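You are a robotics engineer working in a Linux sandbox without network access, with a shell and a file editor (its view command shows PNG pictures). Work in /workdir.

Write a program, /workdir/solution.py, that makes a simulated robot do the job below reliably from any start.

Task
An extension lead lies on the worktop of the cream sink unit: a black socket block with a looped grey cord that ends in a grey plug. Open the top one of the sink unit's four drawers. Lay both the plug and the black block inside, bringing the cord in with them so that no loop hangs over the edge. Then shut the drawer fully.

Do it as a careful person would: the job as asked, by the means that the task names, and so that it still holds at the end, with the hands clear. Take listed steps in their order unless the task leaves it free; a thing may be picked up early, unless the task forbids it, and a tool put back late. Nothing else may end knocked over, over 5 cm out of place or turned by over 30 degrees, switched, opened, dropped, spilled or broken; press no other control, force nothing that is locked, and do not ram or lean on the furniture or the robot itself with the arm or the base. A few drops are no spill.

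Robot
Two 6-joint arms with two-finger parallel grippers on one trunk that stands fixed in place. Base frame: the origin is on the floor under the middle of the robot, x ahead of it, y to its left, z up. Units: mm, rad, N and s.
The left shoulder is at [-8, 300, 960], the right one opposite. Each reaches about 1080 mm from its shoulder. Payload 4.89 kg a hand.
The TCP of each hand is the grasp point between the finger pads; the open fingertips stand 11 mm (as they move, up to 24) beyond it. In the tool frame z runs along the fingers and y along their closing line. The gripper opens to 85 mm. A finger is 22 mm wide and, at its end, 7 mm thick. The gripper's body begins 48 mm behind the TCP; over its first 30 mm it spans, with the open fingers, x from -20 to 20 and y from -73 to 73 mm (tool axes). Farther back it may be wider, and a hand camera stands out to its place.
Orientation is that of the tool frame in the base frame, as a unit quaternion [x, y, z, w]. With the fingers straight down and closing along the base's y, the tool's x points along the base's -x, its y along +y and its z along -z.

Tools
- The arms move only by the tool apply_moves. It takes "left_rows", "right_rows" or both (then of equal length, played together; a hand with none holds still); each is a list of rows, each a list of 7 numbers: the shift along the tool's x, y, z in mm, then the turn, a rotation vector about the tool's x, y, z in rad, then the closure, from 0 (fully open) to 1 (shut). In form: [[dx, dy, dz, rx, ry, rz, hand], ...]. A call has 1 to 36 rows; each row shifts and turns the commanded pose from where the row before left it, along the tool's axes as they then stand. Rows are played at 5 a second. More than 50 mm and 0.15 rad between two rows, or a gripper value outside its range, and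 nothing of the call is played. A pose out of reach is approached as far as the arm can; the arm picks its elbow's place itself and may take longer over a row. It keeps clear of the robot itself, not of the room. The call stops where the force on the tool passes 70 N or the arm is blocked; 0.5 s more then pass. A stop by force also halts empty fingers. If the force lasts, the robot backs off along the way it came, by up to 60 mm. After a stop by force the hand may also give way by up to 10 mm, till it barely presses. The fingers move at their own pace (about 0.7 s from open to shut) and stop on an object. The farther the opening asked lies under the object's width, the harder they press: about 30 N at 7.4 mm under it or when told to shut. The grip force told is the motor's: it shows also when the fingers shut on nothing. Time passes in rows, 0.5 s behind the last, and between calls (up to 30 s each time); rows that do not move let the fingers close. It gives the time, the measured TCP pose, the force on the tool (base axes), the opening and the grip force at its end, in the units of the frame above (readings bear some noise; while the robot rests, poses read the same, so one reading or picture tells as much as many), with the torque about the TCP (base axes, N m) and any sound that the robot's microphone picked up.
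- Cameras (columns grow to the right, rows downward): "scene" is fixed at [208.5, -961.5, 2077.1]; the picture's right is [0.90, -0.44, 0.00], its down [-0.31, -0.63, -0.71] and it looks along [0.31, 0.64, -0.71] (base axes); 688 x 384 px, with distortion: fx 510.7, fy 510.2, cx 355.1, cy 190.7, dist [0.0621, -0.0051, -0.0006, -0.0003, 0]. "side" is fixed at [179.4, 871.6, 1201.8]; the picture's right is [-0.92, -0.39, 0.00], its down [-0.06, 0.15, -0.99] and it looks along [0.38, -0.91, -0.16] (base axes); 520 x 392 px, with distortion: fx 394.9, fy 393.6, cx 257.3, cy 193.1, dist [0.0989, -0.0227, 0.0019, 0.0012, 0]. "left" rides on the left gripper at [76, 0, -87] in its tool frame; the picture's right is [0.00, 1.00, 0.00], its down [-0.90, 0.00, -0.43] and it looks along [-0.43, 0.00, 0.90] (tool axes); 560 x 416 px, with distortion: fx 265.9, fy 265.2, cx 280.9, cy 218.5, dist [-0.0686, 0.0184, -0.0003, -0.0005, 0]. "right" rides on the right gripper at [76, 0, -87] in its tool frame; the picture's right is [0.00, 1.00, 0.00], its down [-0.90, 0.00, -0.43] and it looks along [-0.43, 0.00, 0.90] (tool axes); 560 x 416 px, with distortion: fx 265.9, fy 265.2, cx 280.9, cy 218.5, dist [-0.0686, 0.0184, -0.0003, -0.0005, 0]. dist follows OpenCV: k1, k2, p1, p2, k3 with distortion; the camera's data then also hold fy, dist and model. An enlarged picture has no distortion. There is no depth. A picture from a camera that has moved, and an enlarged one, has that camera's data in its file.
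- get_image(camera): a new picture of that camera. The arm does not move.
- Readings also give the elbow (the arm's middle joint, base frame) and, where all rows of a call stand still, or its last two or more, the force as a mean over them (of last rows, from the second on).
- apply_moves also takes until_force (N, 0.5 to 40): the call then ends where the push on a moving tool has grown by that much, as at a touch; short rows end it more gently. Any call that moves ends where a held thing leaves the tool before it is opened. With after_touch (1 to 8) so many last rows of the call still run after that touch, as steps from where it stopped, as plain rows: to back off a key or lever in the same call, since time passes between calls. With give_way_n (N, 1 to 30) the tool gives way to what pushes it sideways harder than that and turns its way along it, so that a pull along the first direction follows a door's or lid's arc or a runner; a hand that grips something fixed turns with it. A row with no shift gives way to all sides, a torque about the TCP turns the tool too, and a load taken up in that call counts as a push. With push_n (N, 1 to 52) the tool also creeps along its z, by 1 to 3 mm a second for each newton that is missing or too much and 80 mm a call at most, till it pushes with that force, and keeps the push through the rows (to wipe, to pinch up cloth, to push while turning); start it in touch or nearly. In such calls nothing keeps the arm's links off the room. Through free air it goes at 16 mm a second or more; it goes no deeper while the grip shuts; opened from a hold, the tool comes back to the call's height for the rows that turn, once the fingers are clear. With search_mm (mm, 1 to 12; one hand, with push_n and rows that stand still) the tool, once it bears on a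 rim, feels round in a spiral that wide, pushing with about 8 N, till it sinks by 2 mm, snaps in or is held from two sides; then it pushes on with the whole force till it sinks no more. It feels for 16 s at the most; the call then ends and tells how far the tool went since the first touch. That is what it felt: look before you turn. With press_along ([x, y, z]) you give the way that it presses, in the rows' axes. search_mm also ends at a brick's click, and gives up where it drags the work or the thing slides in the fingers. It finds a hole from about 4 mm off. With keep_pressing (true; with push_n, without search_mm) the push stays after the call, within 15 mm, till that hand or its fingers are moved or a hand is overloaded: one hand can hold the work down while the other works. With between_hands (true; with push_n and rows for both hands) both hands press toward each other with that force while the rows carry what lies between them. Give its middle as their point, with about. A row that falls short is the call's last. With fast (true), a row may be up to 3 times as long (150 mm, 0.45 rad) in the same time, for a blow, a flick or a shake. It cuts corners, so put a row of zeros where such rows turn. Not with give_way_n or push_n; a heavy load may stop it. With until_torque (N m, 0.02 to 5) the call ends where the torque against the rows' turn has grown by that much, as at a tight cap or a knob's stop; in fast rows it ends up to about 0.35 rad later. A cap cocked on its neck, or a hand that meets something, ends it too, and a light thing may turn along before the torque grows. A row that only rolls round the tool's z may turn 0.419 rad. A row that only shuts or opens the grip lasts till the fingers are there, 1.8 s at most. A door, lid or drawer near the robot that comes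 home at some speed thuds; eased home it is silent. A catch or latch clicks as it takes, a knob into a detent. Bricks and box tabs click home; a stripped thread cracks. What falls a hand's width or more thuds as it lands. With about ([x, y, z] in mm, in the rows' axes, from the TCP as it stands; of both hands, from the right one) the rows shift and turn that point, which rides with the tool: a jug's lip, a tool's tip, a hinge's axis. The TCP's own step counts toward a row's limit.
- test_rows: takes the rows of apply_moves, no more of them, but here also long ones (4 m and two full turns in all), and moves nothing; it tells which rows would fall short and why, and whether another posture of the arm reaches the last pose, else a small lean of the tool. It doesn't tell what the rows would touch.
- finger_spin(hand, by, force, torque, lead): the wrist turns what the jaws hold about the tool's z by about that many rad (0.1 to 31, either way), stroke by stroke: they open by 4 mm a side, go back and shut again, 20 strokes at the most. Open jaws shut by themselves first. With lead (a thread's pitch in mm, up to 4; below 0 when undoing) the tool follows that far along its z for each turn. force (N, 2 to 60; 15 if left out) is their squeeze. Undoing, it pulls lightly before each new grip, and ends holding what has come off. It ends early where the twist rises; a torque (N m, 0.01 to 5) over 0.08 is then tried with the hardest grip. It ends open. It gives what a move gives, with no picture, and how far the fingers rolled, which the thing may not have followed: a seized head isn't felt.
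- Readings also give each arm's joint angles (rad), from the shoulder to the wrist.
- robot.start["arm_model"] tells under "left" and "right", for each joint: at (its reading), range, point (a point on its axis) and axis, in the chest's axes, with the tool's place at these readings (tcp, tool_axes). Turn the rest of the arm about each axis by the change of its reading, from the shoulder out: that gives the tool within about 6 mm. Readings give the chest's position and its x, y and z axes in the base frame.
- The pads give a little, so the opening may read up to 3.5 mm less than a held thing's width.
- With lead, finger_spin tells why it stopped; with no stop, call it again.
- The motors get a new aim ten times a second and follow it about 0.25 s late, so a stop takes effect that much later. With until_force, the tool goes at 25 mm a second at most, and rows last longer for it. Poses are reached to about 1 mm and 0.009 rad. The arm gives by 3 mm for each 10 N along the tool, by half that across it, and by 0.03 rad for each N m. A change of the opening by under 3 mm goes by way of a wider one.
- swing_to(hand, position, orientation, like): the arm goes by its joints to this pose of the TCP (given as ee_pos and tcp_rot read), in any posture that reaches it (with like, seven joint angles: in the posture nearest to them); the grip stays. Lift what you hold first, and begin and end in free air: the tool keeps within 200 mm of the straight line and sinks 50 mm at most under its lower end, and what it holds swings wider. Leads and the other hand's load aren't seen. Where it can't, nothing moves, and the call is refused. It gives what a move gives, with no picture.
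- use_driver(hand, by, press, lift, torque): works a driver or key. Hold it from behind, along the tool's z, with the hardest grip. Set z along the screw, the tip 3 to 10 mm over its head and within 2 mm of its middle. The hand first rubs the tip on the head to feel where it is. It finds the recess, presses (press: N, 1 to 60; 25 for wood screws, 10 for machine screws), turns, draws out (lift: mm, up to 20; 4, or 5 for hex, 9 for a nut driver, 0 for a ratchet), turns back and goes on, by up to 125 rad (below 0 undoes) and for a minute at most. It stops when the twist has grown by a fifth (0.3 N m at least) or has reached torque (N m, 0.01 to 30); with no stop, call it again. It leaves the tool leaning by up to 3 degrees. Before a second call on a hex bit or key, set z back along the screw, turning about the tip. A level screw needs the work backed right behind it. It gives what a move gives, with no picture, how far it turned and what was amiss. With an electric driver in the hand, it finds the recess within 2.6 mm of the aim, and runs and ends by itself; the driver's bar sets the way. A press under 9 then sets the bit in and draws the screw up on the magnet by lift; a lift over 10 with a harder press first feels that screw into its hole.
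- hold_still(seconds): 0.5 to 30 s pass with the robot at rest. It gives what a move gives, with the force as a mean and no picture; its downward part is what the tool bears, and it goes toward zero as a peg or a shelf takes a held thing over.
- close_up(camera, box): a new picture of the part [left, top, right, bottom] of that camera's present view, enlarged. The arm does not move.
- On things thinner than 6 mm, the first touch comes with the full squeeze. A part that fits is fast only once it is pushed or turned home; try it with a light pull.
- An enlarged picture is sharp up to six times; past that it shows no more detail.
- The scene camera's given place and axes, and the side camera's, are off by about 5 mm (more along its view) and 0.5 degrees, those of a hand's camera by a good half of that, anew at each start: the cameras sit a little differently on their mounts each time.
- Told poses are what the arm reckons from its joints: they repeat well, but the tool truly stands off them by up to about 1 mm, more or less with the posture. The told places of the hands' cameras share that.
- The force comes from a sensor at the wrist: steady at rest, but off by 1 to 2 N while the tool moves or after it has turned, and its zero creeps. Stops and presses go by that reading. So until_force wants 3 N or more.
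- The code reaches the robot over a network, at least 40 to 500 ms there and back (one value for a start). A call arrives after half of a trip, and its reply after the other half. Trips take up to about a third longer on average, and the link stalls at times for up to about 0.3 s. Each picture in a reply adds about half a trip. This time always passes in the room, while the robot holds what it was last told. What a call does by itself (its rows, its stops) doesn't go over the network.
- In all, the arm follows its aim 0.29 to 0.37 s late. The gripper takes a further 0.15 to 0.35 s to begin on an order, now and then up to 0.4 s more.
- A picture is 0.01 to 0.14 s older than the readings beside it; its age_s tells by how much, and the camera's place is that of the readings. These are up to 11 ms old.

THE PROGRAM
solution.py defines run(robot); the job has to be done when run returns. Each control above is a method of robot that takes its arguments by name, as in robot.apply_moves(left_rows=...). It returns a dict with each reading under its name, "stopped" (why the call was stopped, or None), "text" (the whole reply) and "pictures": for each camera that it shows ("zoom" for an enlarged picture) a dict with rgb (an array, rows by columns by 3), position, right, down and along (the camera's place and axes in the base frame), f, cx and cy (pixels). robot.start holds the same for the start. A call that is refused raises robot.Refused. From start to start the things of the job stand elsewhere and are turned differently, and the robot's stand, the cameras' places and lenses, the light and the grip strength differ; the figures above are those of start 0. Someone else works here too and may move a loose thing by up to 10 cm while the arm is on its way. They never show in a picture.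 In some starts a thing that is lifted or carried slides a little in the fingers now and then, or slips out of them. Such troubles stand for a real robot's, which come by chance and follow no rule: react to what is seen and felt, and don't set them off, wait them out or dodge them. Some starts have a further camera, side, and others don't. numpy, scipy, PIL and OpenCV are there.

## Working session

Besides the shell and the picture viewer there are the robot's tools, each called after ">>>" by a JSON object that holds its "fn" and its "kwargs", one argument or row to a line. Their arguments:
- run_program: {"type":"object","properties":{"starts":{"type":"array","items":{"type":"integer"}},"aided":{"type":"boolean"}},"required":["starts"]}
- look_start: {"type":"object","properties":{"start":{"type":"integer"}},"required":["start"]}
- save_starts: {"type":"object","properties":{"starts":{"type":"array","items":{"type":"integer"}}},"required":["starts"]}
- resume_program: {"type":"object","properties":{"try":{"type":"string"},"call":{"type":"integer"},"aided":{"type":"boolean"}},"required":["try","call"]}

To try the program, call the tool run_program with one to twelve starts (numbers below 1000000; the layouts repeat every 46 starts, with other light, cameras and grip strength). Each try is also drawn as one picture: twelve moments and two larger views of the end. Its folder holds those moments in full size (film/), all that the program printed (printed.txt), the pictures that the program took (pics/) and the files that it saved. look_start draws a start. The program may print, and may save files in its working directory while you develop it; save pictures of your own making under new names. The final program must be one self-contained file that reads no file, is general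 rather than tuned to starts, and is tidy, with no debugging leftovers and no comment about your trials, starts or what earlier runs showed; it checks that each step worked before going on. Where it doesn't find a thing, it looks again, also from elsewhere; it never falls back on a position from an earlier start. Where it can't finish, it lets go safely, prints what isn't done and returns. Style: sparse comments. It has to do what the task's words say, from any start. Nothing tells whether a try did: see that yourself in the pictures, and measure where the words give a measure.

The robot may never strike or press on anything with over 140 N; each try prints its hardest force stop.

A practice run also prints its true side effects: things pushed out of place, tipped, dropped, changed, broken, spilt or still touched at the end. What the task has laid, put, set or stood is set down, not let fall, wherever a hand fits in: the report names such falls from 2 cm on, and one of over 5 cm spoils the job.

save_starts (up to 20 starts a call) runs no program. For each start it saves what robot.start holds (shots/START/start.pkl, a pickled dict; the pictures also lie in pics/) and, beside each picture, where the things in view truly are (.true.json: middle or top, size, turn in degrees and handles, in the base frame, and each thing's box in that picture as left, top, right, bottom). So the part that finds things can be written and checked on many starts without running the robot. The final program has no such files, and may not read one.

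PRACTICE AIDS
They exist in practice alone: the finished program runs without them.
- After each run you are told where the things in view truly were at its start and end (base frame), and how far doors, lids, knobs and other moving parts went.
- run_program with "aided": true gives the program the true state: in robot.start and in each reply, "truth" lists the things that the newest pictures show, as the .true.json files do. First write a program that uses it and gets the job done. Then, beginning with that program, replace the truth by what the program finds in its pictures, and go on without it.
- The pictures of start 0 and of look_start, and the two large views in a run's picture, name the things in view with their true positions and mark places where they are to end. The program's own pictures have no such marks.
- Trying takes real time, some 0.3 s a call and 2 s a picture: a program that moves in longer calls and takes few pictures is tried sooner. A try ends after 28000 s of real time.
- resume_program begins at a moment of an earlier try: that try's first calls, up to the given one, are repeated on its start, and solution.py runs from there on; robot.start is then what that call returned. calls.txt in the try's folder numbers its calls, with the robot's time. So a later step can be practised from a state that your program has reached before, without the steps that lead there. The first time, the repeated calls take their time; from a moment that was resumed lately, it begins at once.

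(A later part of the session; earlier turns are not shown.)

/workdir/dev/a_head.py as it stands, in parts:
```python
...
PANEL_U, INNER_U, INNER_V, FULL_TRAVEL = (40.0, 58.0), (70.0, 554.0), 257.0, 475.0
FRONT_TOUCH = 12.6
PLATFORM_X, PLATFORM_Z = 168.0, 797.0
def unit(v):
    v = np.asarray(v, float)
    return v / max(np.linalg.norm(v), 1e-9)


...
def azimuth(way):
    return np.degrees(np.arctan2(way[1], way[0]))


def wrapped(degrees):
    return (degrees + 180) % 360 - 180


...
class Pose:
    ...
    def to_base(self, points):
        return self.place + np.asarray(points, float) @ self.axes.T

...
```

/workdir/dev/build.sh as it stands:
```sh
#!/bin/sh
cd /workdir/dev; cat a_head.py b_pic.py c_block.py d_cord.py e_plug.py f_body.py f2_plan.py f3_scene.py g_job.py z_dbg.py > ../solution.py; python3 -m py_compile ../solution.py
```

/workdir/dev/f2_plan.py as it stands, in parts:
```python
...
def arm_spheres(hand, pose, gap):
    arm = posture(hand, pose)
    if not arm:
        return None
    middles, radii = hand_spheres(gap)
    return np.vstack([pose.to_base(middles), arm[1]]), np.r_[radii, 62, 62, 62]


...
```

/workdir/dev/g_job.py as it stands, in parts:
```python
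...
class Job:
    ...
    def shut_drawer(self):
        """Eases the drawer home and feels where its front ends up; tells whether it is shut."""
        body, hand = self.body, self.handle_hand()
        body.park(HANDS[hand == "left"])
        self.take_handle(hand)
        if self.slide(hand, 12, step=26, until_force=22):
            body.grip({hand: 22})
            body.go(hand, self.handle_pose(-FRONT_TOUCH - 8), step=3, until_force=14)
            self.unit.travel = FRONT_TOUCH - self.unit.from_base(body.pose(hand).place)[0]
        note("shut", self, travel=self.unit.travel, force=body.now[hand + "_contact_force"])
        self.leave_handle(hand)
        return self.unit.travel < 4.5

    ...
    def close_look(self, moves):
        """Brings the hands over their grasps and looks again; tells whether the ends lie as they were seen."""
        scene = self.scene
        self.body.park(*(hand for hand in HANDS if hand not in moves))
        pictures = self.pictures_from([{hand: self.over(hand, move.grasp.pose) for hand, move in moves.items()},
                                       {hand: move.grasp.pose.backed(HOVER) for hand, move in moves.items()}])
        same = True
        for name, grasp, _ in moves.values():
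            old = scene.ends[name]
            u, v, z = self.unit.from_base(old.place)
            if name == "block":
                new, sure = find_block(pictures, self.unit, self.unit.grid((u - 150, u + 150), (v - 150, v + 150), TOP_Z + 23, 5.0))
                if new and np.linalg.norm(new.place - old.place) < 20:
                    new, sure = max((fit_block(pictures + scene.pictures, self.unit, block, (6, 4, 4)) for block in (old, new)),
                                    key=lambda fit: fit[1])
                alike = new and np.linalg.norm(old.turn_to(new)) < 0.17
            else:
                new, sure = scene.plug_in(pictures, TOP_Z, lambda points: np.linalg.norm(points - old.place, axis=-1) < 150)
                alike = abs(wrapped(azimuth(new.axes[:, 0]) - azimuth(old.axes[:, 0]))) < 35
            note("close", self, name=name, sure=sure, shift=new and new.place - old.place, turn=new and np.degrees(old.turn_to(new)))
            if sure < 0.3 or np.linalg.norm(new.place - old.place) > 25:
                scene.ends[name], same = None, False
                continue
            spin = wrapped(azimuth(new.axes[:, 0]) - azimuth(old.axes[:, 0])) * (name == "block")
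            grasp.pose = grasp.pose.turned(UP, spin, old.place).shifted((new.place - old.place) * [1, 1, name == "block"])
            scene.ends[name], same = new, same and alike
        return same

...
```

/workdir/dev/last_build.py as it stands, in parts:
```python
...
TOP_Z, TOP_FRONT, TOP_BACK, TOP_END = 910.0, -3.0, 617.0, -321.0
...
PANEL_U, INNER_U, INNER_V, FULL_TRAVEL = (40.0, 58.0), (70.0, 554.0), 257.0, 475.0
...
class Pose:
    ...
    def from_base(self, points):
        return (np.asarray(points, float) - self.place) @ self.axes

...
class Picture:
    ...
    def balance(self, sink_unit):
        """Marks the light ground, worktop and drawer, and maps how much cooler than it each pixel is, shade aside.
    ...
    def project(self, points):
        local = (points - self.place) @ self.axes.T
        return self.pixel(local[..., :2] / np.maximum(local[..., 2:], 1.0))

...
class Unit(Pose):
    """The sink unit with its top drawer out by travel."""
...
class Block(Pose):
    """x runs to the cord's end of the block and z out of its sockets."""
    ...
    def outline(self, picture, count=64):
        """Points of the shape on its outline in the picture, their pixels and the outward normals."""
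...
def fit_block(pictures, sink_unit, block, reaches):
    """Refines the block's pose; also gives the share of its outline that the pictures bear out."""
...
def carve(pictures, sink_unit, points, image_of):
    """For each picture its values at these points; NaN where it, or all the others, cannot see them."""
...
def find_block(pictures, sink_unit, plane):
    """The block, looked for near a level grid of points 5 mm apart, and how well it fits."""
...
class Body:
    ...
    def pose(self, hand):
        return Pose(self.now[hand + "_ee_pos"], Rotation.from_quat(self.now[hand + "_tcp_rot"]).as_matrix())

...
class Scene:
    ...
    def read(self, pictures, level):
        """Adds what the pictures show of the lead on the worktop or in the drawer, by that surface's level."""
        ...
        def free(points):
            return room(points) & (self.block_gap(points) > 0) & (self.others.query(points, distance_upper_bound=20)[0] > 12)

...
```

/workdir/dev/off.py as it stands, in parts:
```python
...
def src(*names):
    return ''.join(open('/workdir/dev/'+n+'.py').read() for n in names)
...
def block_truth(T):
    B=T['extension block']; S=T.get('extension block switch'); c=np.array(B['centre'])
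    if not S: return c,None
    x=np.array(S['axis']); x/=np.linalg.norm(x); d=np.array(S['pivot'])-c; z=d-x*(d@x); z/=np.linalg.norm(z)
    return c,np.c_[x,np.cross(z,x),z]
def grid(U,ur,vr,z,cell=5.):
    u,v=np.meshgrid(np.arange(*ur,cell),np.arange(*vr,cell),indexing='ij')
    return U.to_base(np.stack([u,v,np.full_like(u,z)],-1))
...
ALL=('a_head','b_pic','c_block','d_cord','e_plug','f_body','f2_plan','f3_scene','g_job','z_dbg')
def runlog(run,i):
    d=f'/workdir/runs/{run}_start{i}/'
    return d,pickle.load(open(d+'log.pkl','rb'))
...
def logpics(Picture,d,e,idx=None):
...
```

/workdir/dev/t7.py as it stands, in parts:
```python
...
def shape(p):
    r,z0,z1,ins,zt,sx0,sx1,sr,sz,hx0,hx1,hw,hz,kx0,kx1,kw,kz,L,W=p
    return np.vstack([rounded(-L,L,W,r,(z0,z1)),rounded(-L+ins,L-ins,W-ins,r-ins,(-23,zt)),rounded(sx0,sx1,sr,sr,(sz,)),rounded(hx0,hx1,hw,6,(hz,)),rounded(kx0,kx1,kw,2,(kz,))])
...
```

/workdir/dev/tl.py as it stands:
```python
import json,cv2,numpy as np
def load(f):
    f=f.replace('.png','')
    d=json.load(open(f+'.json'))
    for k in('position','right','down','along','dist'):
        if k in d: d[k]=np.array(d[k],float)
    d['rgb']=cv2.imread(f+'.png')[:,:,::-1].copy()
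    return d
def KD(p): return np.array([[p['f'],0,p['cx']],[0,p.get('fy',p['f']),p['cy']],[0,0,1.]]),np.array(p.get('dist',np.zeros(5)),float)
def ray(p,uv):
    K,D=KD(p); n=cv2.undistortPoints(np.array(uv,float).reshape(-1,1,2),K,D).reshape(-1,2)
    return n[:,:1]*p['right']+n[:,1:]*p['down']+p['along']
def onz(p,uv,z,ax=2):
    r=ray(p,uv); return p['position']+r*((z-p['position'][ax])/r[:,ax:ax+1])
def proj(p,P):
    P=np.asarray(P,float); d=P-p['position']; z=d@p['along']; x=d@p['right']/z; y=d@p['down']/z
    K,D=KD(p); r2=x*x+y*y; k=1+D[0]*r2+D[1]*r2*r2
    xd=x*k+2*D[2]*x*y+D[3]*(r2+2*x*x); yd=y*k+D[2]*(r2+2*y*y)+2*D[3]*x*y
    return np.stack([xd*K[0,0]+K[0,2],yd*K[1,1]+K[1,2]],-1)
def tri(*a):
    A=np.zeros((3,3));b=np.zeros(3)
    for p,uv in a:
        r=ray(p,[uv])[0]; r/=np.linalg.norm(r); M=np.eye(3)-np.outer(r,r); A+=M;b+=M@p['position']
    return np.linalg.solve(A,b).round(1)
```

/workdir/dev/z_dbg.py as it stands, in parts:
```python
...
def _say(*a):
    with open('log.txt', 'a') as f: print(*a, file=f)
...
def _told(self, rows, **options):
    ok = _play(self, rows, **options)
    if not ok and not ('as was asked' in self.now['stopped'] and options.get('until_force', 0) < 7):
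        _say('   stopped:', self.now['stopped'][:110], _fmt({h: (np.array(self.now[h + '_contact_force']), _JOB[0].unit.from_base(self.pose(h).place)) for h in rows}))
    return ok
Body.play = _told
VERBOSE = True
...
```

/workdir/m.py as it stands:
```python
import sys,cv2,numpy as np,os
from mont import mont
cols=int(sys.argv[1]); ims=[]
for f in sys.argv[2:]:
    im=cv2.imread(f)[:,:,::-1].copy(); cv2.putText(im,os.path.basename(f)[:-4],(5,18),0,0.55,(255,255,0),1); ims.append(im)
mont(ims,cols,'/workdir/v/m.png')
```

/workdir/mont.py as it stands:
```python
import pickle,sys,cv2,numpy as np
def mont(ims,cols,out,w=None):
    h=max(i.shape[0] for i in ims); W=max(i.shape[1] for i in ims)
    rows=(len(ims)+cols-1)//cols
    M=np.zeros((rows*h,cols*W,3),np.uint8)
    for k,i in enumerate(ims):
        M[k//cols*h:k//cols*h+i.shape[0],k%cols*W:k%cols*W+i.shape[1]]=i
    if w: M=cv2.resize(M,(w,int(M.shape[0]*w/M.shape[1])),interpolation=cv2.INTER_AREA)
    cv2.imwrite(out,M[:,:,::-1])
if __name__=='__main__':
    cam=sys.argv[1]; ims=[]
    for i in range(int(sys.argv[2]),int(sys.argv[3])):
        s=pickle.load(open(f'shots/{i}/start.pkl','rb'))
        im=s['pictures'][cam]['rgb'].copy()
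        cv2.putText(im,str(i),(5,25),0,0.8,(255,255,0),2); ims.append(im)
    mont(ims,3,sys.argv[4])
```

View /workdir/v/m.png

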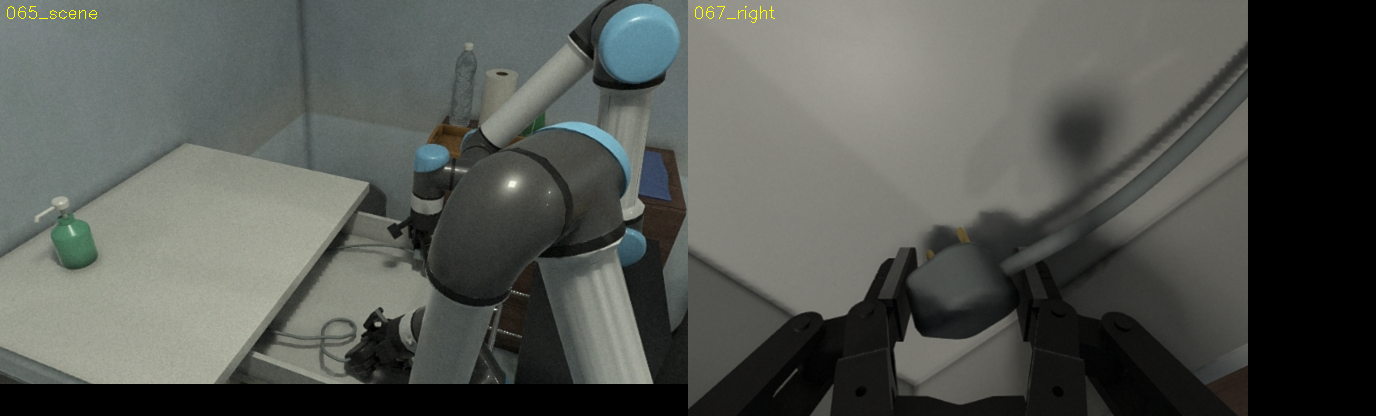

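```bash
cd /workdir/dev; python3 - <<'E'
def sub(f,a,b):
    s=open(f).read(); assert s.count(a)==1,(f,a,s.count(a)); open(f,'w').write(s.replace(a,b))
sub('f2_plan.py',"""    return np.vstack([pose.to_base(middles), arm[1]]), np.r_[radii, 62, 62, 62]
""","""    return np.vstack([pose.to_base(middles), arm[1], arm[1][1:].mean(0)]), np.r_[radii, 62, 70, 80, 80]
""")
sub('a_head.py',"FRONT_TOUCH = 12.6","FRONT_TOUCH = 10.7")
sub('g_job.py',"return self.unit.travel < 4.5","return self.unit.travel < 3")
sub('g_job.py',"""                alike = abs(wrapped(azimuth(new.axes[:, 0]) - azimuth(old.axes[:, 0]))) < 35
""","""                new, alike = Pose(new.place, old.axes), True
""")
sub('g_job.py',"""            spin = wrapped(azimuth(new.axes[:, 0]) - azimuth(old.axes[:, 0])) * (name == "block")
""","""            spin = wrapped(azimuth(new.axes[:, 0]) - azimuth(old.axes[:, 0]))
""")
sub('z_dbg.py',"""    return ok
Body.play""","""    for line in self.now['text'].split('\\n'):
        if 'leant' in line or 'thud' in line or 'click' in line or 'sound' in line or 'heard' in line:
            _say('   TEXT', line[:120], {h: self.now[h + '_joint angles'] for h in rows} if 'leant' in line else '')
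    return ok
Body.play""")
E
sh build.sh
```

```text
(no output)
```

>>> {"fn": "run_program", "kwargs": {
  "starts": [4,5,6,7,8,9,10,11,12,13,14,15],
  "aided": true
}}

```text
start 4: the program ran to its end; ended at 183 s after 98 calls; force stops 0; side effects: none; picture: runs/014_start4/film.png
truly, at the start (base frame, mm): top sink unit drawer middle [964.0, 273.0, 787.0], slid to 0.0 (shut 0.0, open 475.0); extension plug middle [1010.0, -102.0, 928.0], turned 40.0 degrees; extension block middle [841.0, 184.0, 938.0], turned 123.0 degrees; extension block switch middle [815.0, 220.0, 967.0], turned to -10.0 degrees (shut -10.0, open 10.0); extension lead middle [859.0, 202.0, 931.0]
truly, at the end (base frame, mm): top sink unit drawer middle [637.0, -53.0, 787.0], slid to 461.8 (shut 0.0, open 475.0); extension plug middle [862.0, -127.0, 787.0], turned 81.0 degrees; top sink unit drawer inside top [684.0, -6.0, 768.0], turned -45.0 degrees; extension block middle [548.0, -16.0, 796.0], turned 167.0 degrees; extension block switch middle [504.0, -8.0, 825.0], turned to -10.0 degrees (shut -10.0, open 10.0); extension lead middle [547.0, 3.0, 788.0]
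truly, parts that move: top sink unit drawer slides from 0 (shut) to 475 (open) mm: 0 at the start, 0 to 461.8 on the way, 461.8 at the end; extension block switch turns from -10 (shut) to 10 (open) degrees: -10 at the start, -10 to -10 on the way, -10 at the end; second sink unit drawer slides from 0 (shut) to 475 (open) mm: 0 at the start, 0 to 0 on the way, 0 at the end; third sink unit drawer slides from 0 (shut) to 475 (open) mm: 0 at the start, 0 to 0 on the way, 0 at the end; soap pump slides from 0 (shut) to 13 (open) mm: -0 at the start, -0 to -0 on the way, -0 at the end
Not done: the drawer's handle could not be gripped

start 5: the program ran to its end; ended at 300 s after 131 calls; force stops 0; side effects: none; picture: runs/014_start5/film.png
truly, at the start (base frame, mm): top sink unit drawer middle [925.0, -39.0, 787.0], slid to 0.0 (shut 0.0, open 475.0); extension plug middle [1084.0, -185.0, 940.0], turned -3.0 degrees; extension block middle [1023.0, 66.0, 941.0], turned 62.0 degrees
truly, at the end (base frame, mm): top sink unit drawer middle [925.0, -39.0, 787.0], slid to 0.0 (shut 0.0, open 475.0); extension plug middle [913.0, -232.0, 796.0], turned -28.0 degrees; extension block middle [1065.0, 87.0, 796.0], turned 58.0 degrees
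truly, parts that move: top sink unit drawer slides from 0 (shut) to 475 (open) mm: 0 at the start, 0 to 460.2 on the way, 0 at the end; second sink unit drawer slides from 0 (shut) to 475 (open) mm: 0 at the start, 0 to 0 on the way, 0 at the end; third sink unit drawer slides from 0 (shut) to 475 (open) mm: 0 at the start, 0 to 0 on the way, 0 at the end; soap pump slides from 0 (shut) to 13 (open) mm: -0 at the start, -0 to -0 on the way, -0 at the end; extension block switch turns from -10 (shut) to 10 (open) degrees: -8.1 at the start, -8.1 to 10 on the way, 9.3 at the end; tap spout turns from 0 (shut) to 60 (open) degrees: 0 at the start, 0 to 0 on the way, 0 at the end

start 6: the program ran to its end; ended at 232 s after 93 calls; force stops 0; side effects: none; picture: runs/014_start6/film.png
truly, at the start (base frame, mm): top sink unit drawer middle [1024.0, -139.0, 787.0], slid to 0.0 (shut 0.0, open 475.0); extension plug middle [919.0, -277.0, 931.0], turned 167.0 degrees; extension block middle [1073.0, 227.0, 933.0], turned 92.0 degrees
truly, at the end (base frame, mm): top sink unit drawer middle [1024.0, -139.0, 787.0], slid to 0.0 (shut 0.0, open 475.0); extension plug middle [1084.0, -366.0, 789.0], turned -148.0 degrees; extension block middle [1106.0, 2.0, 794.0], turned 45.0 degrees
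truly, parts that move: top sink unit drawer slides from 0 (shut) to 475 (open) mm: 0 at the start, 0 to 463.7 on the way, 0 at the end; second sink unit drawer slides from 0 (shut) to 475 (open) mm: 0 at the start, 0 to 0 on the way, 0 at the end; third sink unit drawer slides from 0 (shut) to 475 (open) mm: 0 at the start, 0 to 0 on the way, 0 at the end; extension block switch turns from -10 (shut) to 10 (open) degrees: -10 at the start, -10 to -10 on the way, -10 at the end; soap pump slides from 0 (shut) to 13 (open) mm: -0 at the start, -0 to -0 on the way, -0 at the end

start 7: the program ran to its end; ended at 150 s after 64 calls; force stops 0; side effects: none; picture: runs/014_start7/film.png
truly, at the start (base frame, mm): top sink unit drawer middle [825.0, -39.0, 787.0], slid to 0.0 (shut 0.0, open 475.0); extension plug middle [686.0, -333.0, 931.0], turned -14.0 degrees; extension block middle [890.0, 229.0, 933.0], turned 98.0 degrees; extension block switch middle [883.0, 274.0, 959.0], turned to -10.0 degrees (shut -10.0, open 10.0); extension lead middle [854.0, 27.0, 919.0]
truly, at the end (base frame, mm): top sink unit drawer middle [825.0, -39.0, 787.0], slid to -0.0 (shut 0.0, open 475.0); extension plug middle [736.0, -254.0, 789.0], turned -38.0 degrees; extension block middle [787.0, 98.0, 798.0], turned 129.0 degrees
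truly, parts that move: top sink unit drawer slides from 0 (shut) to 475 (open) mm: 0 at the start, 0 to 364.1 on the way, -0 at the end; extension block switch turns from -10 (shut) to 10 (open) degrees: -10 at the start, -10 to -10 on the way, -10 at the end; second sink unit drawer slides from 0 (shut) to 475 (open) mm: 0 at the start, 0 to 0 on the way, 0 at the end; third sink unit drawer slides from 0 (shut) to 475 (open) mm: 0 at the start, 0 to 0 on the way, 0 at the end; soap pump slides from 0 (shut) to 13 (open) mm: -0 at the start, -0 to -0 on the way, -0 at the end

start 8: the program ran to its end; ended at 223 s after 93 calls; force stops 0; side effects: none; picture: runs/014_start8/film.png
truly, at the start (base frame, mm): top sink unit drawer middle [825.0, 11.0, 787.0], slid to 0.0 (shut 0.0, open 475.0); extension plug middle [918.0, -171.0, 931.0], turned -32.0 degrees; extension block middle [851.0, 130.0, 942.0], turned 76.0 degrees
truly, at the end (base frame, mm): top sink unit drawer middle [825.0, 11.0, 787.0], slid to 0.0 (shut 0.0, open 475.0); extension plug middle [714.0, -155.0, 787.0], turned -63.0 degrees; extension block middle [730.0, 182.0, 800.0], turned 23.0 degrees
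truly, parts that move: top sink unit drawer slides from 0 (shut) to 475 (open) mm: 0 at the start, 0 to 365 on the way, 0 at the end; second sink unit drawer slides from 0 (shut) to 475 (open) mm: 0 at the start, 0 to 0 on the way, 0 at the end; extension block switch turns from -10 (shut) to 10 (open) degrees: -10 at the start, -10 to -9.9 on the way, -10 at the end; third sink unit drawer slides from 0 (shut) to 475 (open) mm: 0 at the start, 0 to 0 on the way, 0 at the end; soap pump slides from 0 (shut) to 13 (open) mm: -0 at the start, -0 to -0 on the way, -0 at the end

start 9: the program ran to its end; ended at 262 s after 108 calls; force stops 0; side effects: none; picture: runs/014_start9/film.png
truly, at the start (base frame, mm): top sink unit drawer middle [825.0, -39.0, 787.0], slid to 0.0 (shut 0.0, open 475.0); extension plug middle [731.0, -81.0, 930.0], turned -15.0 degrees; extension block middle [877.0, 36.0, 937.0], turned 52.0 degrees
truly, at the end (base frame, mm): top sink unit drawer middle [825.0, -39.0, 787.0], slid to -0.0 (shut 0.0, open 475.0); extension plug middle [847.0, -217.0, 788.0], turned 36.0 degrees; extension block middle [829.0, 22.0, 795.0], turned 96.0 degrees
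truly, parts that move: top sink unit drawer slides from 0 (shut) to 475 (open) mm: 0 at the start, 0 to 360.6 on the way, -0 at the end; second sink unit drawer slides from 0 (shut) to 475 (open) mm: 0 at the start, 0 to 0 on the way, 0 at the end; extension block switch turns from -10 (shut) to 10 (open) degrees: -10 at the start, -10 to -10 on the way, -10 at the end; third sink unit drawer slides from 0 (shut) to 475 (open) mm: 0 at the start, 0 to 0 on the way, 0 at the end; soap pump slides from 0 (shut) to 13 (open) mm: -0 at the start, -0 to -0 on the way, -0 at the end

start 10: the program ran to its end; ended at 163 s after 68 calls; force stops 0; side effects: none; picture: runs/014_start10/film.png
truly, at the start (base frame, mm): top sink unit drawer middle [925.0, 61.0, 787.0], slid to 0.0 (shut 0.0, open 475.0); extension plug middle [736.0, -182.0, 931.0], turned -20.0 degrees; extension block middle [992.0, 441.0, 944.0], turned 127.0 degrees
truly, at the end (base frame, mm): top sink unit drawer middle [925.0, 61.0, 787.0], slid to -0.0 (shut 0.0, open 475.0); extension plug middle [857.0, -101.0, 789.0], turned -62.0 degrees; extension block middle [1013.0, 199.0, 806.0], turned 110.0 degrees
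truly, parts that move: top sink unit drawer slides from 0 (shut) to 475 (open) mm: 0 at the start, 0 to 459.2 on the way, -0 at the end; second sink unit drawer slides from 0 (shut) to 475 (open) mm: 0 at the start, 0 to 0 on the way, 0 at the end; third sink unit drawer slides from 0 (shut) to 475 (open) mm: 0 at the start, 0 to 0 on the way, 0 at the end; extension block switch turns from -10 (shut) to 10 (open) degrees: -10 at the start, -10 to -9.1 on the way, -9.1 at the end; soap pump slides from 0 (shut) to 13 (open) mm: -0 at the start, -0 to -0 on the way, -0 at the end; tap spout turns from 0 (shut) to 60 (open) degrees: 0 at the start, 0 to 0 on the way, 0 at the end; tap lever turns from 0 (shut) to 40 (open) degrees: -0 at the start, -0 to -0 on the way, -0 at the end

start 11: the program ran to its end; ended at 135 s after 71 calls; force stops 0; side effects: none; picture: runs/014_start11/film.png
truly, at the start (base frame, mm): top sink unit drawer middle [825.0, 61.0, 787.0], slid to 0.0 (shut 0.0, open 475.0); extension plug middle [927.0, -55.0, 930.0], turned 91.0 degrees; extension block middle [671.0, 116.0, 933.0], turned -14.0 degrees; extension block switch middle [716.0, 106.0, 959.0], turned to -10.0 degrees (shut -10.0, open 10.0)
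truly, at the end (base frame, mm): top sink unit drawer middle [463.0, 61.0, 787.0], slid to 361.3 (shut 0.0, open 475.0); extension plug middle [376.0, -114.0, 787.0], turned 27.0 degrees; top sink unit drawer inside top [530.0, 61.0, 768.0], turned -90.0 degrees; extension block middle [382.0, 196.0, 790.0], turned -70.0 degrees; soap pump middle [1038.0, 297.0, 1054.0], slid to -0.0 (shut 0.0, open 13.0)
truly, parts that move: top sink unit drawer slides from 0 (shut) to 475 (open) mm: 0 at the start, 0 to 361.3 on the way, 361.3 at the end; extension block switch turns from -10 (shut) to 10 (open) degrees: -10 at the start, -10 to -10 on the way, -10 at the end; second sink unit drawer slides from 0 (shut) to 475 (open) mm: 0 at the start, 0 to 0 on the way, 0 at the end; third sink unit drawer slides from 0 (shut) to 475 (open) mm: 0 at the start, 0 to 0 on the way, 0 at the end; soap pump slides from 0 (shut) to 13 (open) mm: -0 at the start, -0 to -0 on the way, -0 at the end; tap spout turns from 0 (shut) to 60 (open) degrees: 0 at the start, 0 to 0 on the way, 0 at the end
Not done: no hand can get at the block

start 12: the program ran to its end; ended at 191 s after 81 calls; force stops 0; side effects: none; picture: runs/014_start12/film.png
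truly, at the start (base frame, mm): top sink unit drawer middle [824.0, -139.0, 787.0], slid to 0.0 (shut 0.0, open 475.0); extension plug middle [707.0, -256.0, 931.0], turned 3.0 degrees; extension block middle [736.0, 258.0, 935.0], turned 73.0 degrees; extension block switch middle [749.0, 302.0, 961.0], turned to -10.0 degrees (shut -10.0, open 10.0)
truly, at the end (base frame, mm): top sink unit drawer middle [824.0, -139.0, 787.0], slid to 0.0 (shut 0.0, open 475.0); extension plug middle [811.0, -325.0, 788.0], turned -13.0 degrees; extension block middle [744.0, -2.0, 790.0], turned 104.0 degrees
truly, parts that move: top sink unit drawer slides from 0 (shut) to 475 (open) mm: 0 at the start, 0 to 360.2 on the way, 0 at the end; extension block switch turns from -10 (shut) to 10 (open) degrees: -10 at the start, -10 to -10 on the way, -10 at the end; second sink unit drawer slides from 0 (shut) to 475 (open) mm: 0 at the start, 0 to 0 on the way, 0 at the end; third sink unit drawer slides from 0 (shut) to 475 (open) mm: 0 at the start, 0 to 0 on the way, 0 at the end; soap pump slides from 0 (shut) to 13 (open) mm: -0 at the start, -0 to -0 on the way, -0 at the end

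start 13: the program ran to its end; ended at 157 s after 64 calls; force stops 0; side effects: none; picture: runs/014_start13/film.png
truly, at the start (base frame, mm): top sink unit drawer middle [925.0, -39.0, 787.0], slid to 0.0 (shut 0.0, open 475.0); extension plug middle [1057.0, -113.0, 931.0], turned -4.0 degrees; extension block middle [788.0, 119.0, 933.0], turned -24.0 degrees; extension block switch middle [830.0, 100.0, 959.0], turned to -10.0 degrees (shut -10.0, open 10.0)
truly, at the end (base frame, mm): top sink unit drawer middle [925.0, -39.0, 787.0], slid to -0.0 (shut 0.0, open 475.0); extension plug middle [865.0, -201.0, 788.0], turned -51.0 degrees; extension block middle [862.0, 97.0, 790.0], turned -72.0 degrees
truly, parts that move: top sink unit drawer slides from 0 (shut) to 475 (open) mm: 0 at the start, 0 to 461 on the way, -0 at the end; extension block switch turns from -10 (shut) to 10 (open) degrees: -10 at the start, -10 to -10 on the way, -10 at the end; second sink unit drawer slides from 0 (shut) to 475 (open) mm: 0 at the start, 0 to 0 on the way, 0 at the end; third sink unit drawer slides from 0 (shut) to 475 (open) mm: 0 at the start, 0 to 0 on the way, 0 at the end; soap pump slides from 0 (shut) to 13 (open) mm: -0 at the start, -0 to -0 on the way, -0 at the end

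start 14: the program ran to its end; ended at 163 s after 64 calls; force stops 0; side effects: none; picture: runs/014_start14/film.png
truly, at the start (base frame, mm): top sink unit drawer middle [975.0, 11.0, 787.0], slid to 0.0 (shut 0.0, open 475.0); extension plug middle [1043.0, -245.0, 931.0], turned 147.0 degrees; extension block middle [897.0, 96.0, 933.0], turned -41.0 degrees
truly, at the end (base frame, mm): top sink unit drawer middle [975.0, 11.0, 787.0], slid to 0.0 (shut 0.0, open 475.0); extension plug middle [884.0, -148.0, 788.0], turned 105.0 degrees; extension block middle [914.0, 146.0, 790.0], turned -62.0 degrees
truly, parts that move: top sink unit drawer slides from 0 (shut) to 475 (open) mm: 0 at the start, 0 to 462.1 on the way, 0 at the end; extension block switch turns from -10 (shut) to 10 (open) degrees: -10 at the start, -10 to -10 on the way, -10 at the end; second sink unit drawer slides from 0 (shut) to 475 (open) mm: 0 at the start, 0 to 0 on the way, 0 at the end; third sink unit drawer slides from 0 (shut) to 475 (open) mm: 0 at the start, 0 to 0 on the way, 0 at the end; soap pump slides from 0 (shut) to 13 (open) mm: -0 at the start, -0 to -0 on the way, -0 at the end

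start 15: the program ran to its end; ended at 168 s after 64 calls; force stops 0; side effects: none; picture: runs/014_start15/film.png
truly, at the start (base frame, mm): top sink unit drawer middle [824.0, -139.0, 787.0], slid to 0.0 (shut 0.0, open 475.0); extension plug middle [901.0, -157.0, 930.0], turned 111.0 degrees; extension block middle [737.0, 106.0, 933.0], turned -38.0 degrees; extension block switch middle [773.0, 77.0, 959.0], turned to -10.0 degrees (shut -10.0, open 10.0)
truly, at the end (base frame, mm): top sink unit drawer middle [824.0, -139.0, 787.0], slid to 0.0 (shut 0.0, open 475.0); extension plug middle [812.0, -324.0, 785.0], turned 91.0 degrees; extension block middle [758.0, -4.0, 790.0], turned -61.0 degrees
truly, parts that move: top sink unit drawer slides from 0 (shut) to 475 (open) mm: 0 at the start, 0 to 361.6 on the way, 0 at the end; extension block switch turns from -10 (shut) to 10 (open) degrees: -10 at the start, -10 to -10 on the way, -10 at the end; second sink unit drawer slides from 0 (shut) to 475 (open) mm: 0 at the start, 0 to 0 on the way, 0 at the end; third sink unit drawer slides from 0 (shut) to 475 (open) mm: 0 at the start, 0 to 0 on the way, 0 at the end; soap pump slides from 0 (shut) to 13 (open) mm: -0 at the start, -0 to -0 on the way, -0 at the end
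```

```bash
cd /workdir; cat > lg.sh <<'E'
#!/bin/bash
# lg.sh RUN starts... : compact logs
r=$1; shift
for i in "$@"; do echo "== $i"; grep -v 'stage done=. lost=() ' runs/${r}_start$i/log.txt | grep -v 'close name=plug sure=0.[5-9].* shift=\[-\?[0-4] -\?[0-4] -\?[0-9]\]' | grep -v 'close name=block sure=0.[5-9].* shift=\[-\?[0-1] -\?[0-1] -\?[0-1]\] turn=\[-\?[0-2] -\?[0-2] -\?[0-2]\]' | sed -e 's/ gaps 85 85//' -e 's/the force on the tool changed by as much as was asked; the commanded pose now l/force/' -e 's/stopped: stopped in //' | cut -c1-190; cat runs/${r}_start$i/printed.txt; done
E
chmod +x lg.sh; ./lg.sh 014 4 5 6 8 9 11 12
```

```text
== 4
 27 opened travel=463 hand=left gaps 38 85 TRUE out461.8
 39 look level=910 sure=b0.73 p0.60 at=([95 23 940] [28 -305 934]) cord=872 top=957 TRUE [94 23 938] [11 -298 928] top957 out461.8
 39 plan cost=5.80 moves=((left block 0.03 72 0.74 [-268 90 790]) (right plug 4.38 40 49 [-118 -170 796])) 
 55 close name=plug sure=0.48 shift=[-6 2 0] turn=[0 0 0] 
 66 take there=True short=(-1.24 -0.39) want=(72 40) gaps 73 24 
 82 look level=768 sure=b0.36 p0.48 at=(None None) cord=280 top=977 TRUE [95 25 938] [9 -296 928] out461.8
 98 look level=910 sure=b0.75 p0.64 at=([96 24 939] [25 -304 934]) cord=1112 top=977 TRUE [95 25 938] [9 -296 928] top957 out461.8
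 98 plan cost=4.94 moves=((left block 0.04 72 0.94 [-253 90 789]) (right plug 3.04 40 48 [-85 -200 791])) 
112 close name=block sure=0.58 shift=[0 -1 -2] turn=[2 -4 -1] 
112 close name=plug sure=0.50 shift=[-5 2 0] turn=[0 0 0] 
123 take there=True short=(-1.92 -0.63) want=(72 40) gaps 73 30 
136 down hand=left z=8.12 gaps 72 24 
140 down hand=right z=7.50 gaps 72 24 
154 look level=768 sure=b0.59 p0.70 at=([-254 88 796] [-106 -210 795]) cord=984 top=819 TRUE [-255 89 796] [-112 -211 787] top816 out461.8
Not done: the drawer's handle could not be gripped
== 5
 30 opened travel=462 hand=left gaps 38 85 TRUE out460.1
 42 look level=910 sure=b0.48 p0.84 at=([341 105 944] [410 -135 934]) cord=840 top=971 TRUE [343 106 941] [404 -145 940] top976 out460.1
 42 plan cost=inf moves=None 
 59 cord hand=left at=[273 114 984] to=[73 114 992] cost=4.25 gaps 32 85 
 66 take there=True short=(10) want=(8) gaps 6 85 
 76 moved off=[0 0 0] gaps 6 85 
 89 look level=768 sure=b0.36 p0.48 at=(None None) cord=8 top=-1000 TRUE [140 114 940] [393 -124 939] out460.1
106 look level=910 sure=b0.57 p0.85 at=([139 114 941] [393 -116 934]) cord=1040 top=981 TRUE [140 114 940] [393 -124 939] top979 out460.1
106 plan cost=7.49 moves=((left block 5.43 72 4.90 [-267 153 812]) (right plug 1.60 40 48 [-111 -161 791])) 
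134 take there=True short=(-0.78 -0.27) want=(72 40) gaps 74 48 
134 feed length=211 room=176 rise=70 back=23 first=50 second=30 gaps 74 48 
152 down hand=left z=5.10 gaps 72 48 
156 down hand=right z=-0.60 gaps 72 48 
172 look level=768 sure=b0.36 p0.81 at=(None [-165 -161 792]) cord=1104 top=835 TRUE [-285 135 798] [-165 -170 797] top836 out460.1
187 look level=910 sure=b0.36 p0.81 at=(None [-165 -161 792]) cord=1104 top=835 TRUE [-285 135 798] [-165 -170 797] out460.1
201 look level=910 sure=b0.36 p0.81 at=(None [-165 -161 792]) cord=1104 top=835 TRUE [-285 135 798] [-165 -170 797] out460.1
216 cord hand=left at=[-292 209 831] to=[-92 209 839] cost=1.75 gaps 32 85 
222 take there=True short=(0.01) want=(8) gaps 6 85 
233 moved off=[-0 0 0] gaps 6 85 
248 look level=768 sure=b0.58 p0.82 at=([-79 127 795] [-216 -186 792]) cord=1176 top=837 TRUE [-79 128 796] [-224 -194 796] top838 out460.0
   TEXT heard: click 
   row 11 (left hand): force l([-2 0 -1] [10 -2 806])
292 shut travel=0.68 force=(-2.10 0.40 -1.10) gaps 22 85 TRUE out-0.0
== 6
 30 opened travel=464 hand=left gaps 38 85 TRUE out463.5
 41 look level=910 sure=b0.63 p0.90 at=([295 364 933] [142 -141 937]) cord=752 top=944 TRUE [293 367 933] [141 -138 931] top938 out463.5
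 41 plan cost=inf moves=None 
 62 cord hand=left at=[192 344 943] to=[27 249 951] cost=5.58 gaps 32 85 
 68 take there=True short=(1.01) want=(8) gaps 6 85 
 78 moved off=[0 -0 0] gaps 6 85 
 94 look level=768 sure=b0.36 p0.48 at=(None None) cord=616 top=934 TRUE [169 294 933] [142 -193 930] out463.5
111 look level=910 sure=b0.74 p0.85 at=([169 293 933] [145 -201 934]) cord=1776 top=936 TRUE [169 294 933] [142 -193 930] top937 out463.5
111 plan cost=6.28 moves=((left block 3.67 72 14 [-134 135 793]) (right plug 1.23 40 12 [-134 -165 796])) 
142 take there=True short=(-0.58 0.98) want=(72 40) gaps 76 46 
142 feed length=138 room=121 rise=70 back=0 first=30 second=18 gaps 76 46 
158 down hand=left z=15 gaps 76 46 
163 down hand=right z=-3.50 gaps 76 46 
181 look level=768 sure=b0.68 p0.88 at=([-136 138 795] [-159 -228 797]) cord=1096 top=797 TRUE [-135 140 794] [-159 -228 789] top796 out463.5
   TEXT heard: click 
   row 10 (left hand): force l([-3 1 0] [12 -3 805])
224 shut travel=-1.10 force=(-3.00 1.10 0.00) gaps 22 85 TRUE out-0.0
== 8
 28 opened travel=364 hand=right gaps 85 38 TRUE out364.5
 37 look level=910 sure=b0.52 p0.87 at=([273 119 940] [342 -185 939]) cord=728 top=990 TRUE [274 118 942] [340 -183 931] top1014 out364.5
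 37 plan cost=7.10 moves=((left block 3.04 46 43 [-109 132 809]) (right plug 0.40 40 12 [-215 -173 796])) 
 67 take there=True short=(-0.80 0.01) want=(46 40) gaps 46 43 
 67 feed length=290 room=149 rise=70 back=58 first=36 second=30 gaps 46 43 
 86 down hand=left z=0.72 gaps 46 42 
 91 down hand=right z=-0.59 gaps 46 42 
107 look level=768 sure=b0.67 p0.87 at=([-131 144 797] [-218 -167 792]) cord=1176 top=924 TRUE [-129 144 798] [-216 -161 785] top927 out364.5
124 look level=910 sure=b0.67 p0.87 at=([-131 144 797] [-218 -167 792]) cord=1176 top=924 TRUE [-129 144 798] [-216 -161 785] out364.5
141 cord hand=left at=[11 10 937] to=[-79 15 804] cost=1.41 gaps 32 85 
148 take there=True short=(2.89) want=(8) gaps 6 85 
160 moved off=[-0 0 0] gaps 6 85 
176 look level=768 sure=b0.56 p0.89 at=([-222 189 798] [-229 -167 795]) cord=1192 top=847 TRUE [-221 189 799] [-227 -163 787] top847 out364.6
   TEXT heard: click 
214 shut travel=-3.92 force=(-11 -0.50 5.10) gaps 85 23 TRUE out-0.0
== 9
 27 opened travel=362 hand=left gaps 38 85 TRUE out360.4
 40 look level=910 sure=b0.72 p0.90 at=([297 74 937] [153 -44 938]) cord=976 top=942 TRUE [296 75 937] [150 -42 930] top941 out360.4
 40 plan cost=5.15 moves=((left block 3.58 72 12 [-92 15 797]) (right plug 0.00 40 0.00 [-125 -169 795])) 
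 55 close name=plug sure=0.85 shift=[9 5 -4] turn=[0 0 0] 
 68 take there=True short=(0.28 -0.05) want=(72 40) gaps 75 41 
 68 feed length=160 room=96 rise=70 back=49 first=30 second=18 gaps 75 41 
   row 9 (left hand): the held thing left the tool; the commanded pose is now the measured one l([2 2 -2] [125 51 974]) r([2 0 -2] [30 -91 978])
 73 stage done=1 lost=(left) gaps 0 41 
113 down hand=right z=42 gaps 85 41 
127 look level=768 sure=b0.36 p0.48 at=(None None) cord=400 top=941 TRUE [234 68 937] [62 -76 930] out360.4
147 look level=910 sure=b0.74 p0.90 at=([235 68 937] [63 -78 937]) cord=1520 top=941 TRUE [234 68 937] [62 -76 930] top941 out360.4
147 plan cost=2.56 moves=((left block 1.28 72 6.36 [-107 60 792]) (right plug 0.00 40 0.00 [-107 -165 794])) 
175 take there=True short=(0.17 -0.25) want=(72 40) gaps 74 40 
175 feed length=147 room=94 rise=70 back=35 first=50 second=30 gaps 74 40 
194 down hand=left z=4.27 gaps 73 40 
198 down hand=right z=1.55 gaps 73 40 
214 look level=768 sure=b0.63 p0.92 at=([-109 60 795] [-97 -179 795]) cord=1200 top=795 TRUE [-109 61 795] [-99 -177 788] top798 out360.4
   TEXT heard: click 
   row 10 (left hand): force l([-2 1 -2] [9 -1 806])
254 shut travel=1.59 force=(-1.70 0.80 -1.80) gaps 22 85 TRUE out-0.0
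== 11
 26 opened travel=363 hand=right gaps 85 38 TRUE out361.3
 37 look level=910 sure=b0.73 p0.89 at=([91 55 933] [343 -116 936]) cord=1056 top=936 TRUE [91 55 933] [347 -116 930] top932 out361.3
 37 plan cost=3.05 moves=((left block 0.53 72 0.75 [-198 135 788]) (right plug 1.16 40 24 [-198 -170 793])) 
 64 take there=True short=(0.50 0.20) want=(72 40) gaps 72 48 
 64 feed length=322 room=185 rise=70 back=75 first=32 second=28 gaps 72 48 
 82 down hand=left z=7.93 gaps 72 48 
 86 down hand=right z=3.22 gaps 72 48 
100 look level=768 sure=b0.36 p0.87 at=(None [-205 -168 795]) cord=952 top=795 TRUE [-198 135 790] [-204 -175 787] top790 out361.3
118 look level=910 sure=b0.36 p0.87 at=(None [-205 -168 795]) cord=952 top=795 TRUE [-198 135 790] [-204 -175 787] out361.3
135 look level=910 sure=b0.36 p0.87 at=(None [-205 -168 795]) cord=952 top=795 TRUE [-198 135 790] [-204 -175 787] out361.3
Not done: no hand can get at the block
== 12
 29 opened travel=361 hand=left gaps 38 85 TRUE out359.7
 41 look level=910 sure=b0.68 p0.90 at=([157 397 934] [133 -122 936]) cord=1016 top=936 TRUE [158 397 935] [128 -117 931] top937 out359.7
 41 plan cost=3.34 moves=((left block 1.12 72 2.91 [-196 135 794]) (right plug 0.00 40 0.00 [-144 -160 793])) 
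 68 take there=True short=(0.38 -0.15) want=(72 40) gaps 72 46 
 68 feed length=274 room=157 rise=70 back=75 first=38 second=30 gaps 72 46 
 86 down hand=left z=3.87 gaps 72 46 
 90 down hand=right z=-0.55 gaps 72 46 
104 look level=768 sure=b0.59 p0.89 at=([-200 135 791] [-137 -177 795]) cord=1104 top=872 TRUE [-200 136 790] [-138 -174 788] top795 out359.7
122 cord hand=left at=[-354 -9 864] to=[-211 -15 804] cost=1.01 gaps 32 85 
128 take there=True short=(0.32) want=(8) gaps 0 85 
142 look level=768 sure=b0.60 p0.87 at=([-200 135 790] [-137 -177 795]) cord=960 top=795 TRUE [-200 136 790] [-138 -174 788] top795 out359.7
   TEXT heard: click 
   row 11 (left hand): force l([-4 0 0] [12 -1 803])
182 shut travel=-0.96 force=(-3.90 0.10 0.40) gaps 22 85 TRUE out-0.0
```

```bash
cd /workdir; tail -25 runs/014_start4/calls.txt | tr '\n' ';'; ls runs/014_start4/film; sed -n 28,48p runs/014_start9/calls.txt | tr '\n' ';'; python3 m.py 2 runs/014_start4/film/09* runs/014_start4/film/10* runs/014_start4/film/11* runs/014_start4/film/01*
```

```text
74 149.2 s apply_moves;75 149.2 s get_image;76 149.4 s get_image;77 151.7 s apply_moves;78 151.7 s get_image;79 151.8 s get_image;80 154.0 s apply_moves;81 154.1 s get_image;82 154.2 s get_image;83 163.6 s apply_moves;84 166.1 s apply_moves;85 167.0 s apply_moves;86 167.9 s apply_moves;87 169.5 s apply_moves;88 171.0 s apply_moves;89 171.9 s apply_moves;90 172.8 s apply_moves;91 174.4 s apply_moves;92 176.1 s apply_moves;93 177.0 s apply_moves;94 177.9 s apply_moves;95 179.6 s apply_moves;96 181.3 s apply_moves;97 182.4 s apply_moves;98 183.2 s apply_moves;00_0s.png
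01_18s.png
02_32s.png
03_58s.png
04_71s.png
05_91s.png
06_110s.png
07_125s.png
08_130s.png
09_149s.png
10_173s.png
11_183s.png
28 65.4 s apply_moves;29 68.0 s apply_moves;30 69.7 s apply_moves;31 70.0 s get_image;32 72.6 s apply_moves;33 73.0 s get_image;34 75.2 s apply_moves;35 77.5 s apply_moves;36 79.4 s apply_moves;37 79.7 s get_image;38 80.9 s apply_moves;39 89.0 s apply_moves;40 96.5 s apply_moves;41 97.6 s apply_moves;42 105.7 s apply_moves;43 113.2 s apply_moves;44 114.9 s apply_moves;45 117.2 s apply_moves;46 120.6 s apply_moves;47 120.9 s get_image;48 121.3 s get_image;
```

View /workdir/v/m.png

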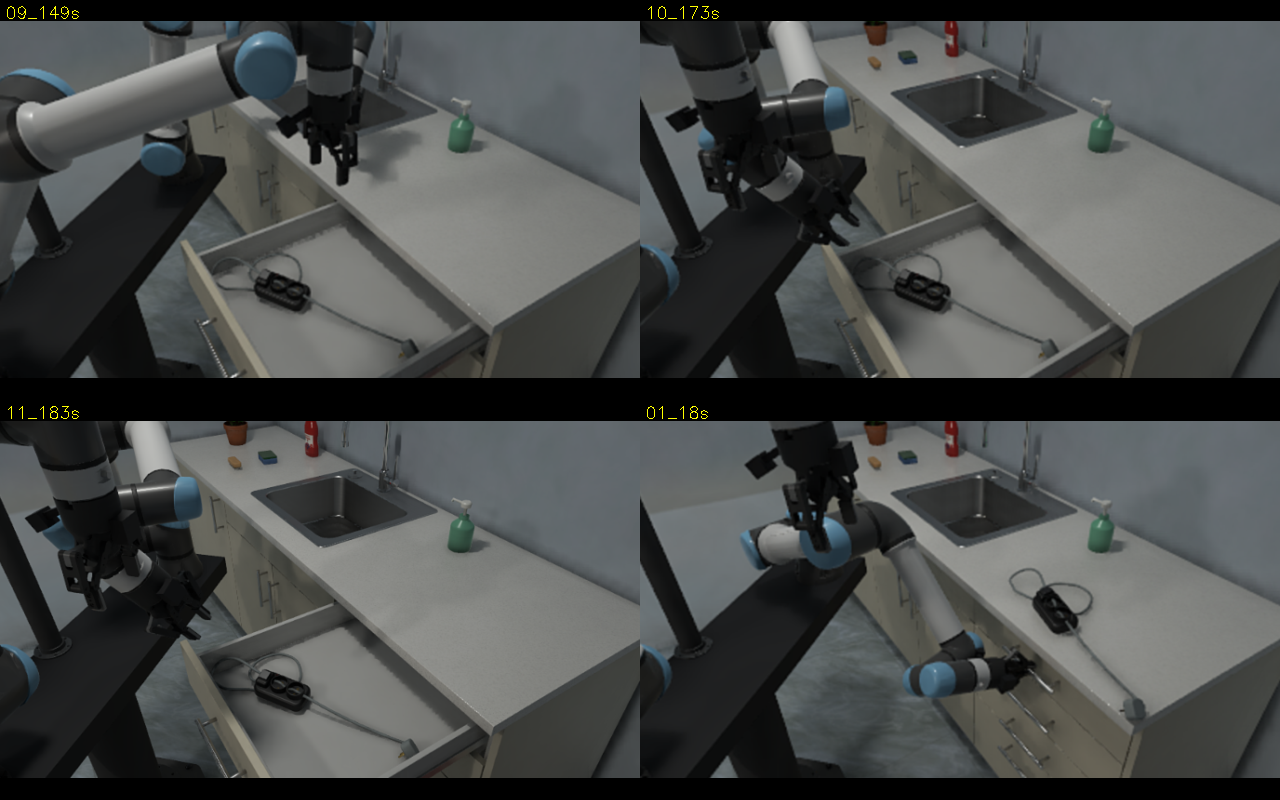

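```bash
cd /workdir/dev; cat > t34.py <<'E'
from off import *
exec(src(*ALL[:-1]))
np.set_printoptions(precision=1,suppress=True,linewidth=200)
run=sys.argv[1]; ims=[]
for a in sys.argv[2:]:
    i,k=map(int,a.split(':'))
    d,L=runlog(run,i)
    e=[e for e in L if e['what']=='look'][k]
    U=Unit(*e['unit'][0],e['unit'][1]); P=logpics(Picture,d,e)
    for p in P: p.balance(U)
    T={t['name']:t for t in e['truth']}; c,A=block_truth(T)
    level=e['kw']['level']
    ground=((-40, 620), (-340, 560)) if level==TOP_Z else ((U.front, 100), (-INNER_V, INNER_V))
    plane=U.grid(*ground,level+23,5.0)
    vals=carve(P,U,plane,lambda p:p.grey); k0=np.unravel_index(np.argmin(np.linalg.norm(plane-c,axis=2)),plane.shape[:2])
    print('greys',vals[(slice(None),)+k0].round(2).tolist())
    b,s=find_block(P,U,plane); print(b and (U.from_base(b.place),b.axes.round(2)),s,U.from_base(c),A is not None and A.round(2))
    if A is not None: print('from truth',fit_block(P,U,Block(c,A),(6,4,4))[1])
    for p in P:
        im=np.clip(p.rgb*(200/np.percentile(p.rgb,90)),0,255).astype(np.uint8)*np.where(p.free[...,None]>0,1,0.6); im=im.astype(np.uint8).copy()
        if b:
            for q in b.outline(p)[1]: cv2.circle(im,tuple(int(k) for k in q),1,(255,0,0),-1)
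        x,y=p.project(c).astype(int); x=int(np.clip(x,100,460)); y=int(np.clip(y,100,316))
        ims.append(im[y-100:y+100,x-100:x+100])
rows=[np.hstack(ims[k:k+6]) for k in range(0,len(ims),6)]
cv2.imwrite('/workdir/v/m.png',np.vstack(rows)[...,::-1])
E
python3 t34.py 014 11:1 5:3 10:0
```

```text
greys [0.07000000029802322, 0.11999999731779099, 0.46000000834465027, 0.27000001072883606, 0.10999999940395355, 0.12999999523162842]
(array([ 58.6, 196. , 790.5]), array([[-0. ,  1. , -0.1],
       [-1. , -0. ,  0.1],
       [ 0.1,  0.1,  1. ]])) 0.3182666952556931 [-198.1  135.1  790. ] [[ 0.3  0.9  0. ]
 [-0.9  0.3  0. ]
 [ 0.  -0.   1. ]]
from truth 0.7013413789023545
greys [0.5600000023841858, 0.4099999964237213, 0.4699999988079071, 0.28999999165534973, 0.12999999523162842, 0.20999999344348907]
None 0.0 [-285.3  135.2  798. ] [[ 0.6  0.8 -0. ]
 [ 0.8 -0.6  0. ]
 [ 0.  -0.1 -1. ]]
from truth 0.5729215772774565
greys [0.10000000149011612, 0.09000000357627869, 0.07000000029802322, 0.11999999731779099, 0.10999999940395355, 0.07999999821186066]
(array([309.2, 377. , 942.6]), array([[-0.6, -0.8, -0.2],
       [ 0.8, -0.5, -0.3],
       [ 0.1, -0.3,  0.9]])) 0.43809362956272624 [313.2 380.  944. ] [[-0.6 -0.8  0.1]
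 [ 0.8 -0.6 -0.1]
 [ 0.1  0.1  1. ]]
from truth 0.5833871966355009
```

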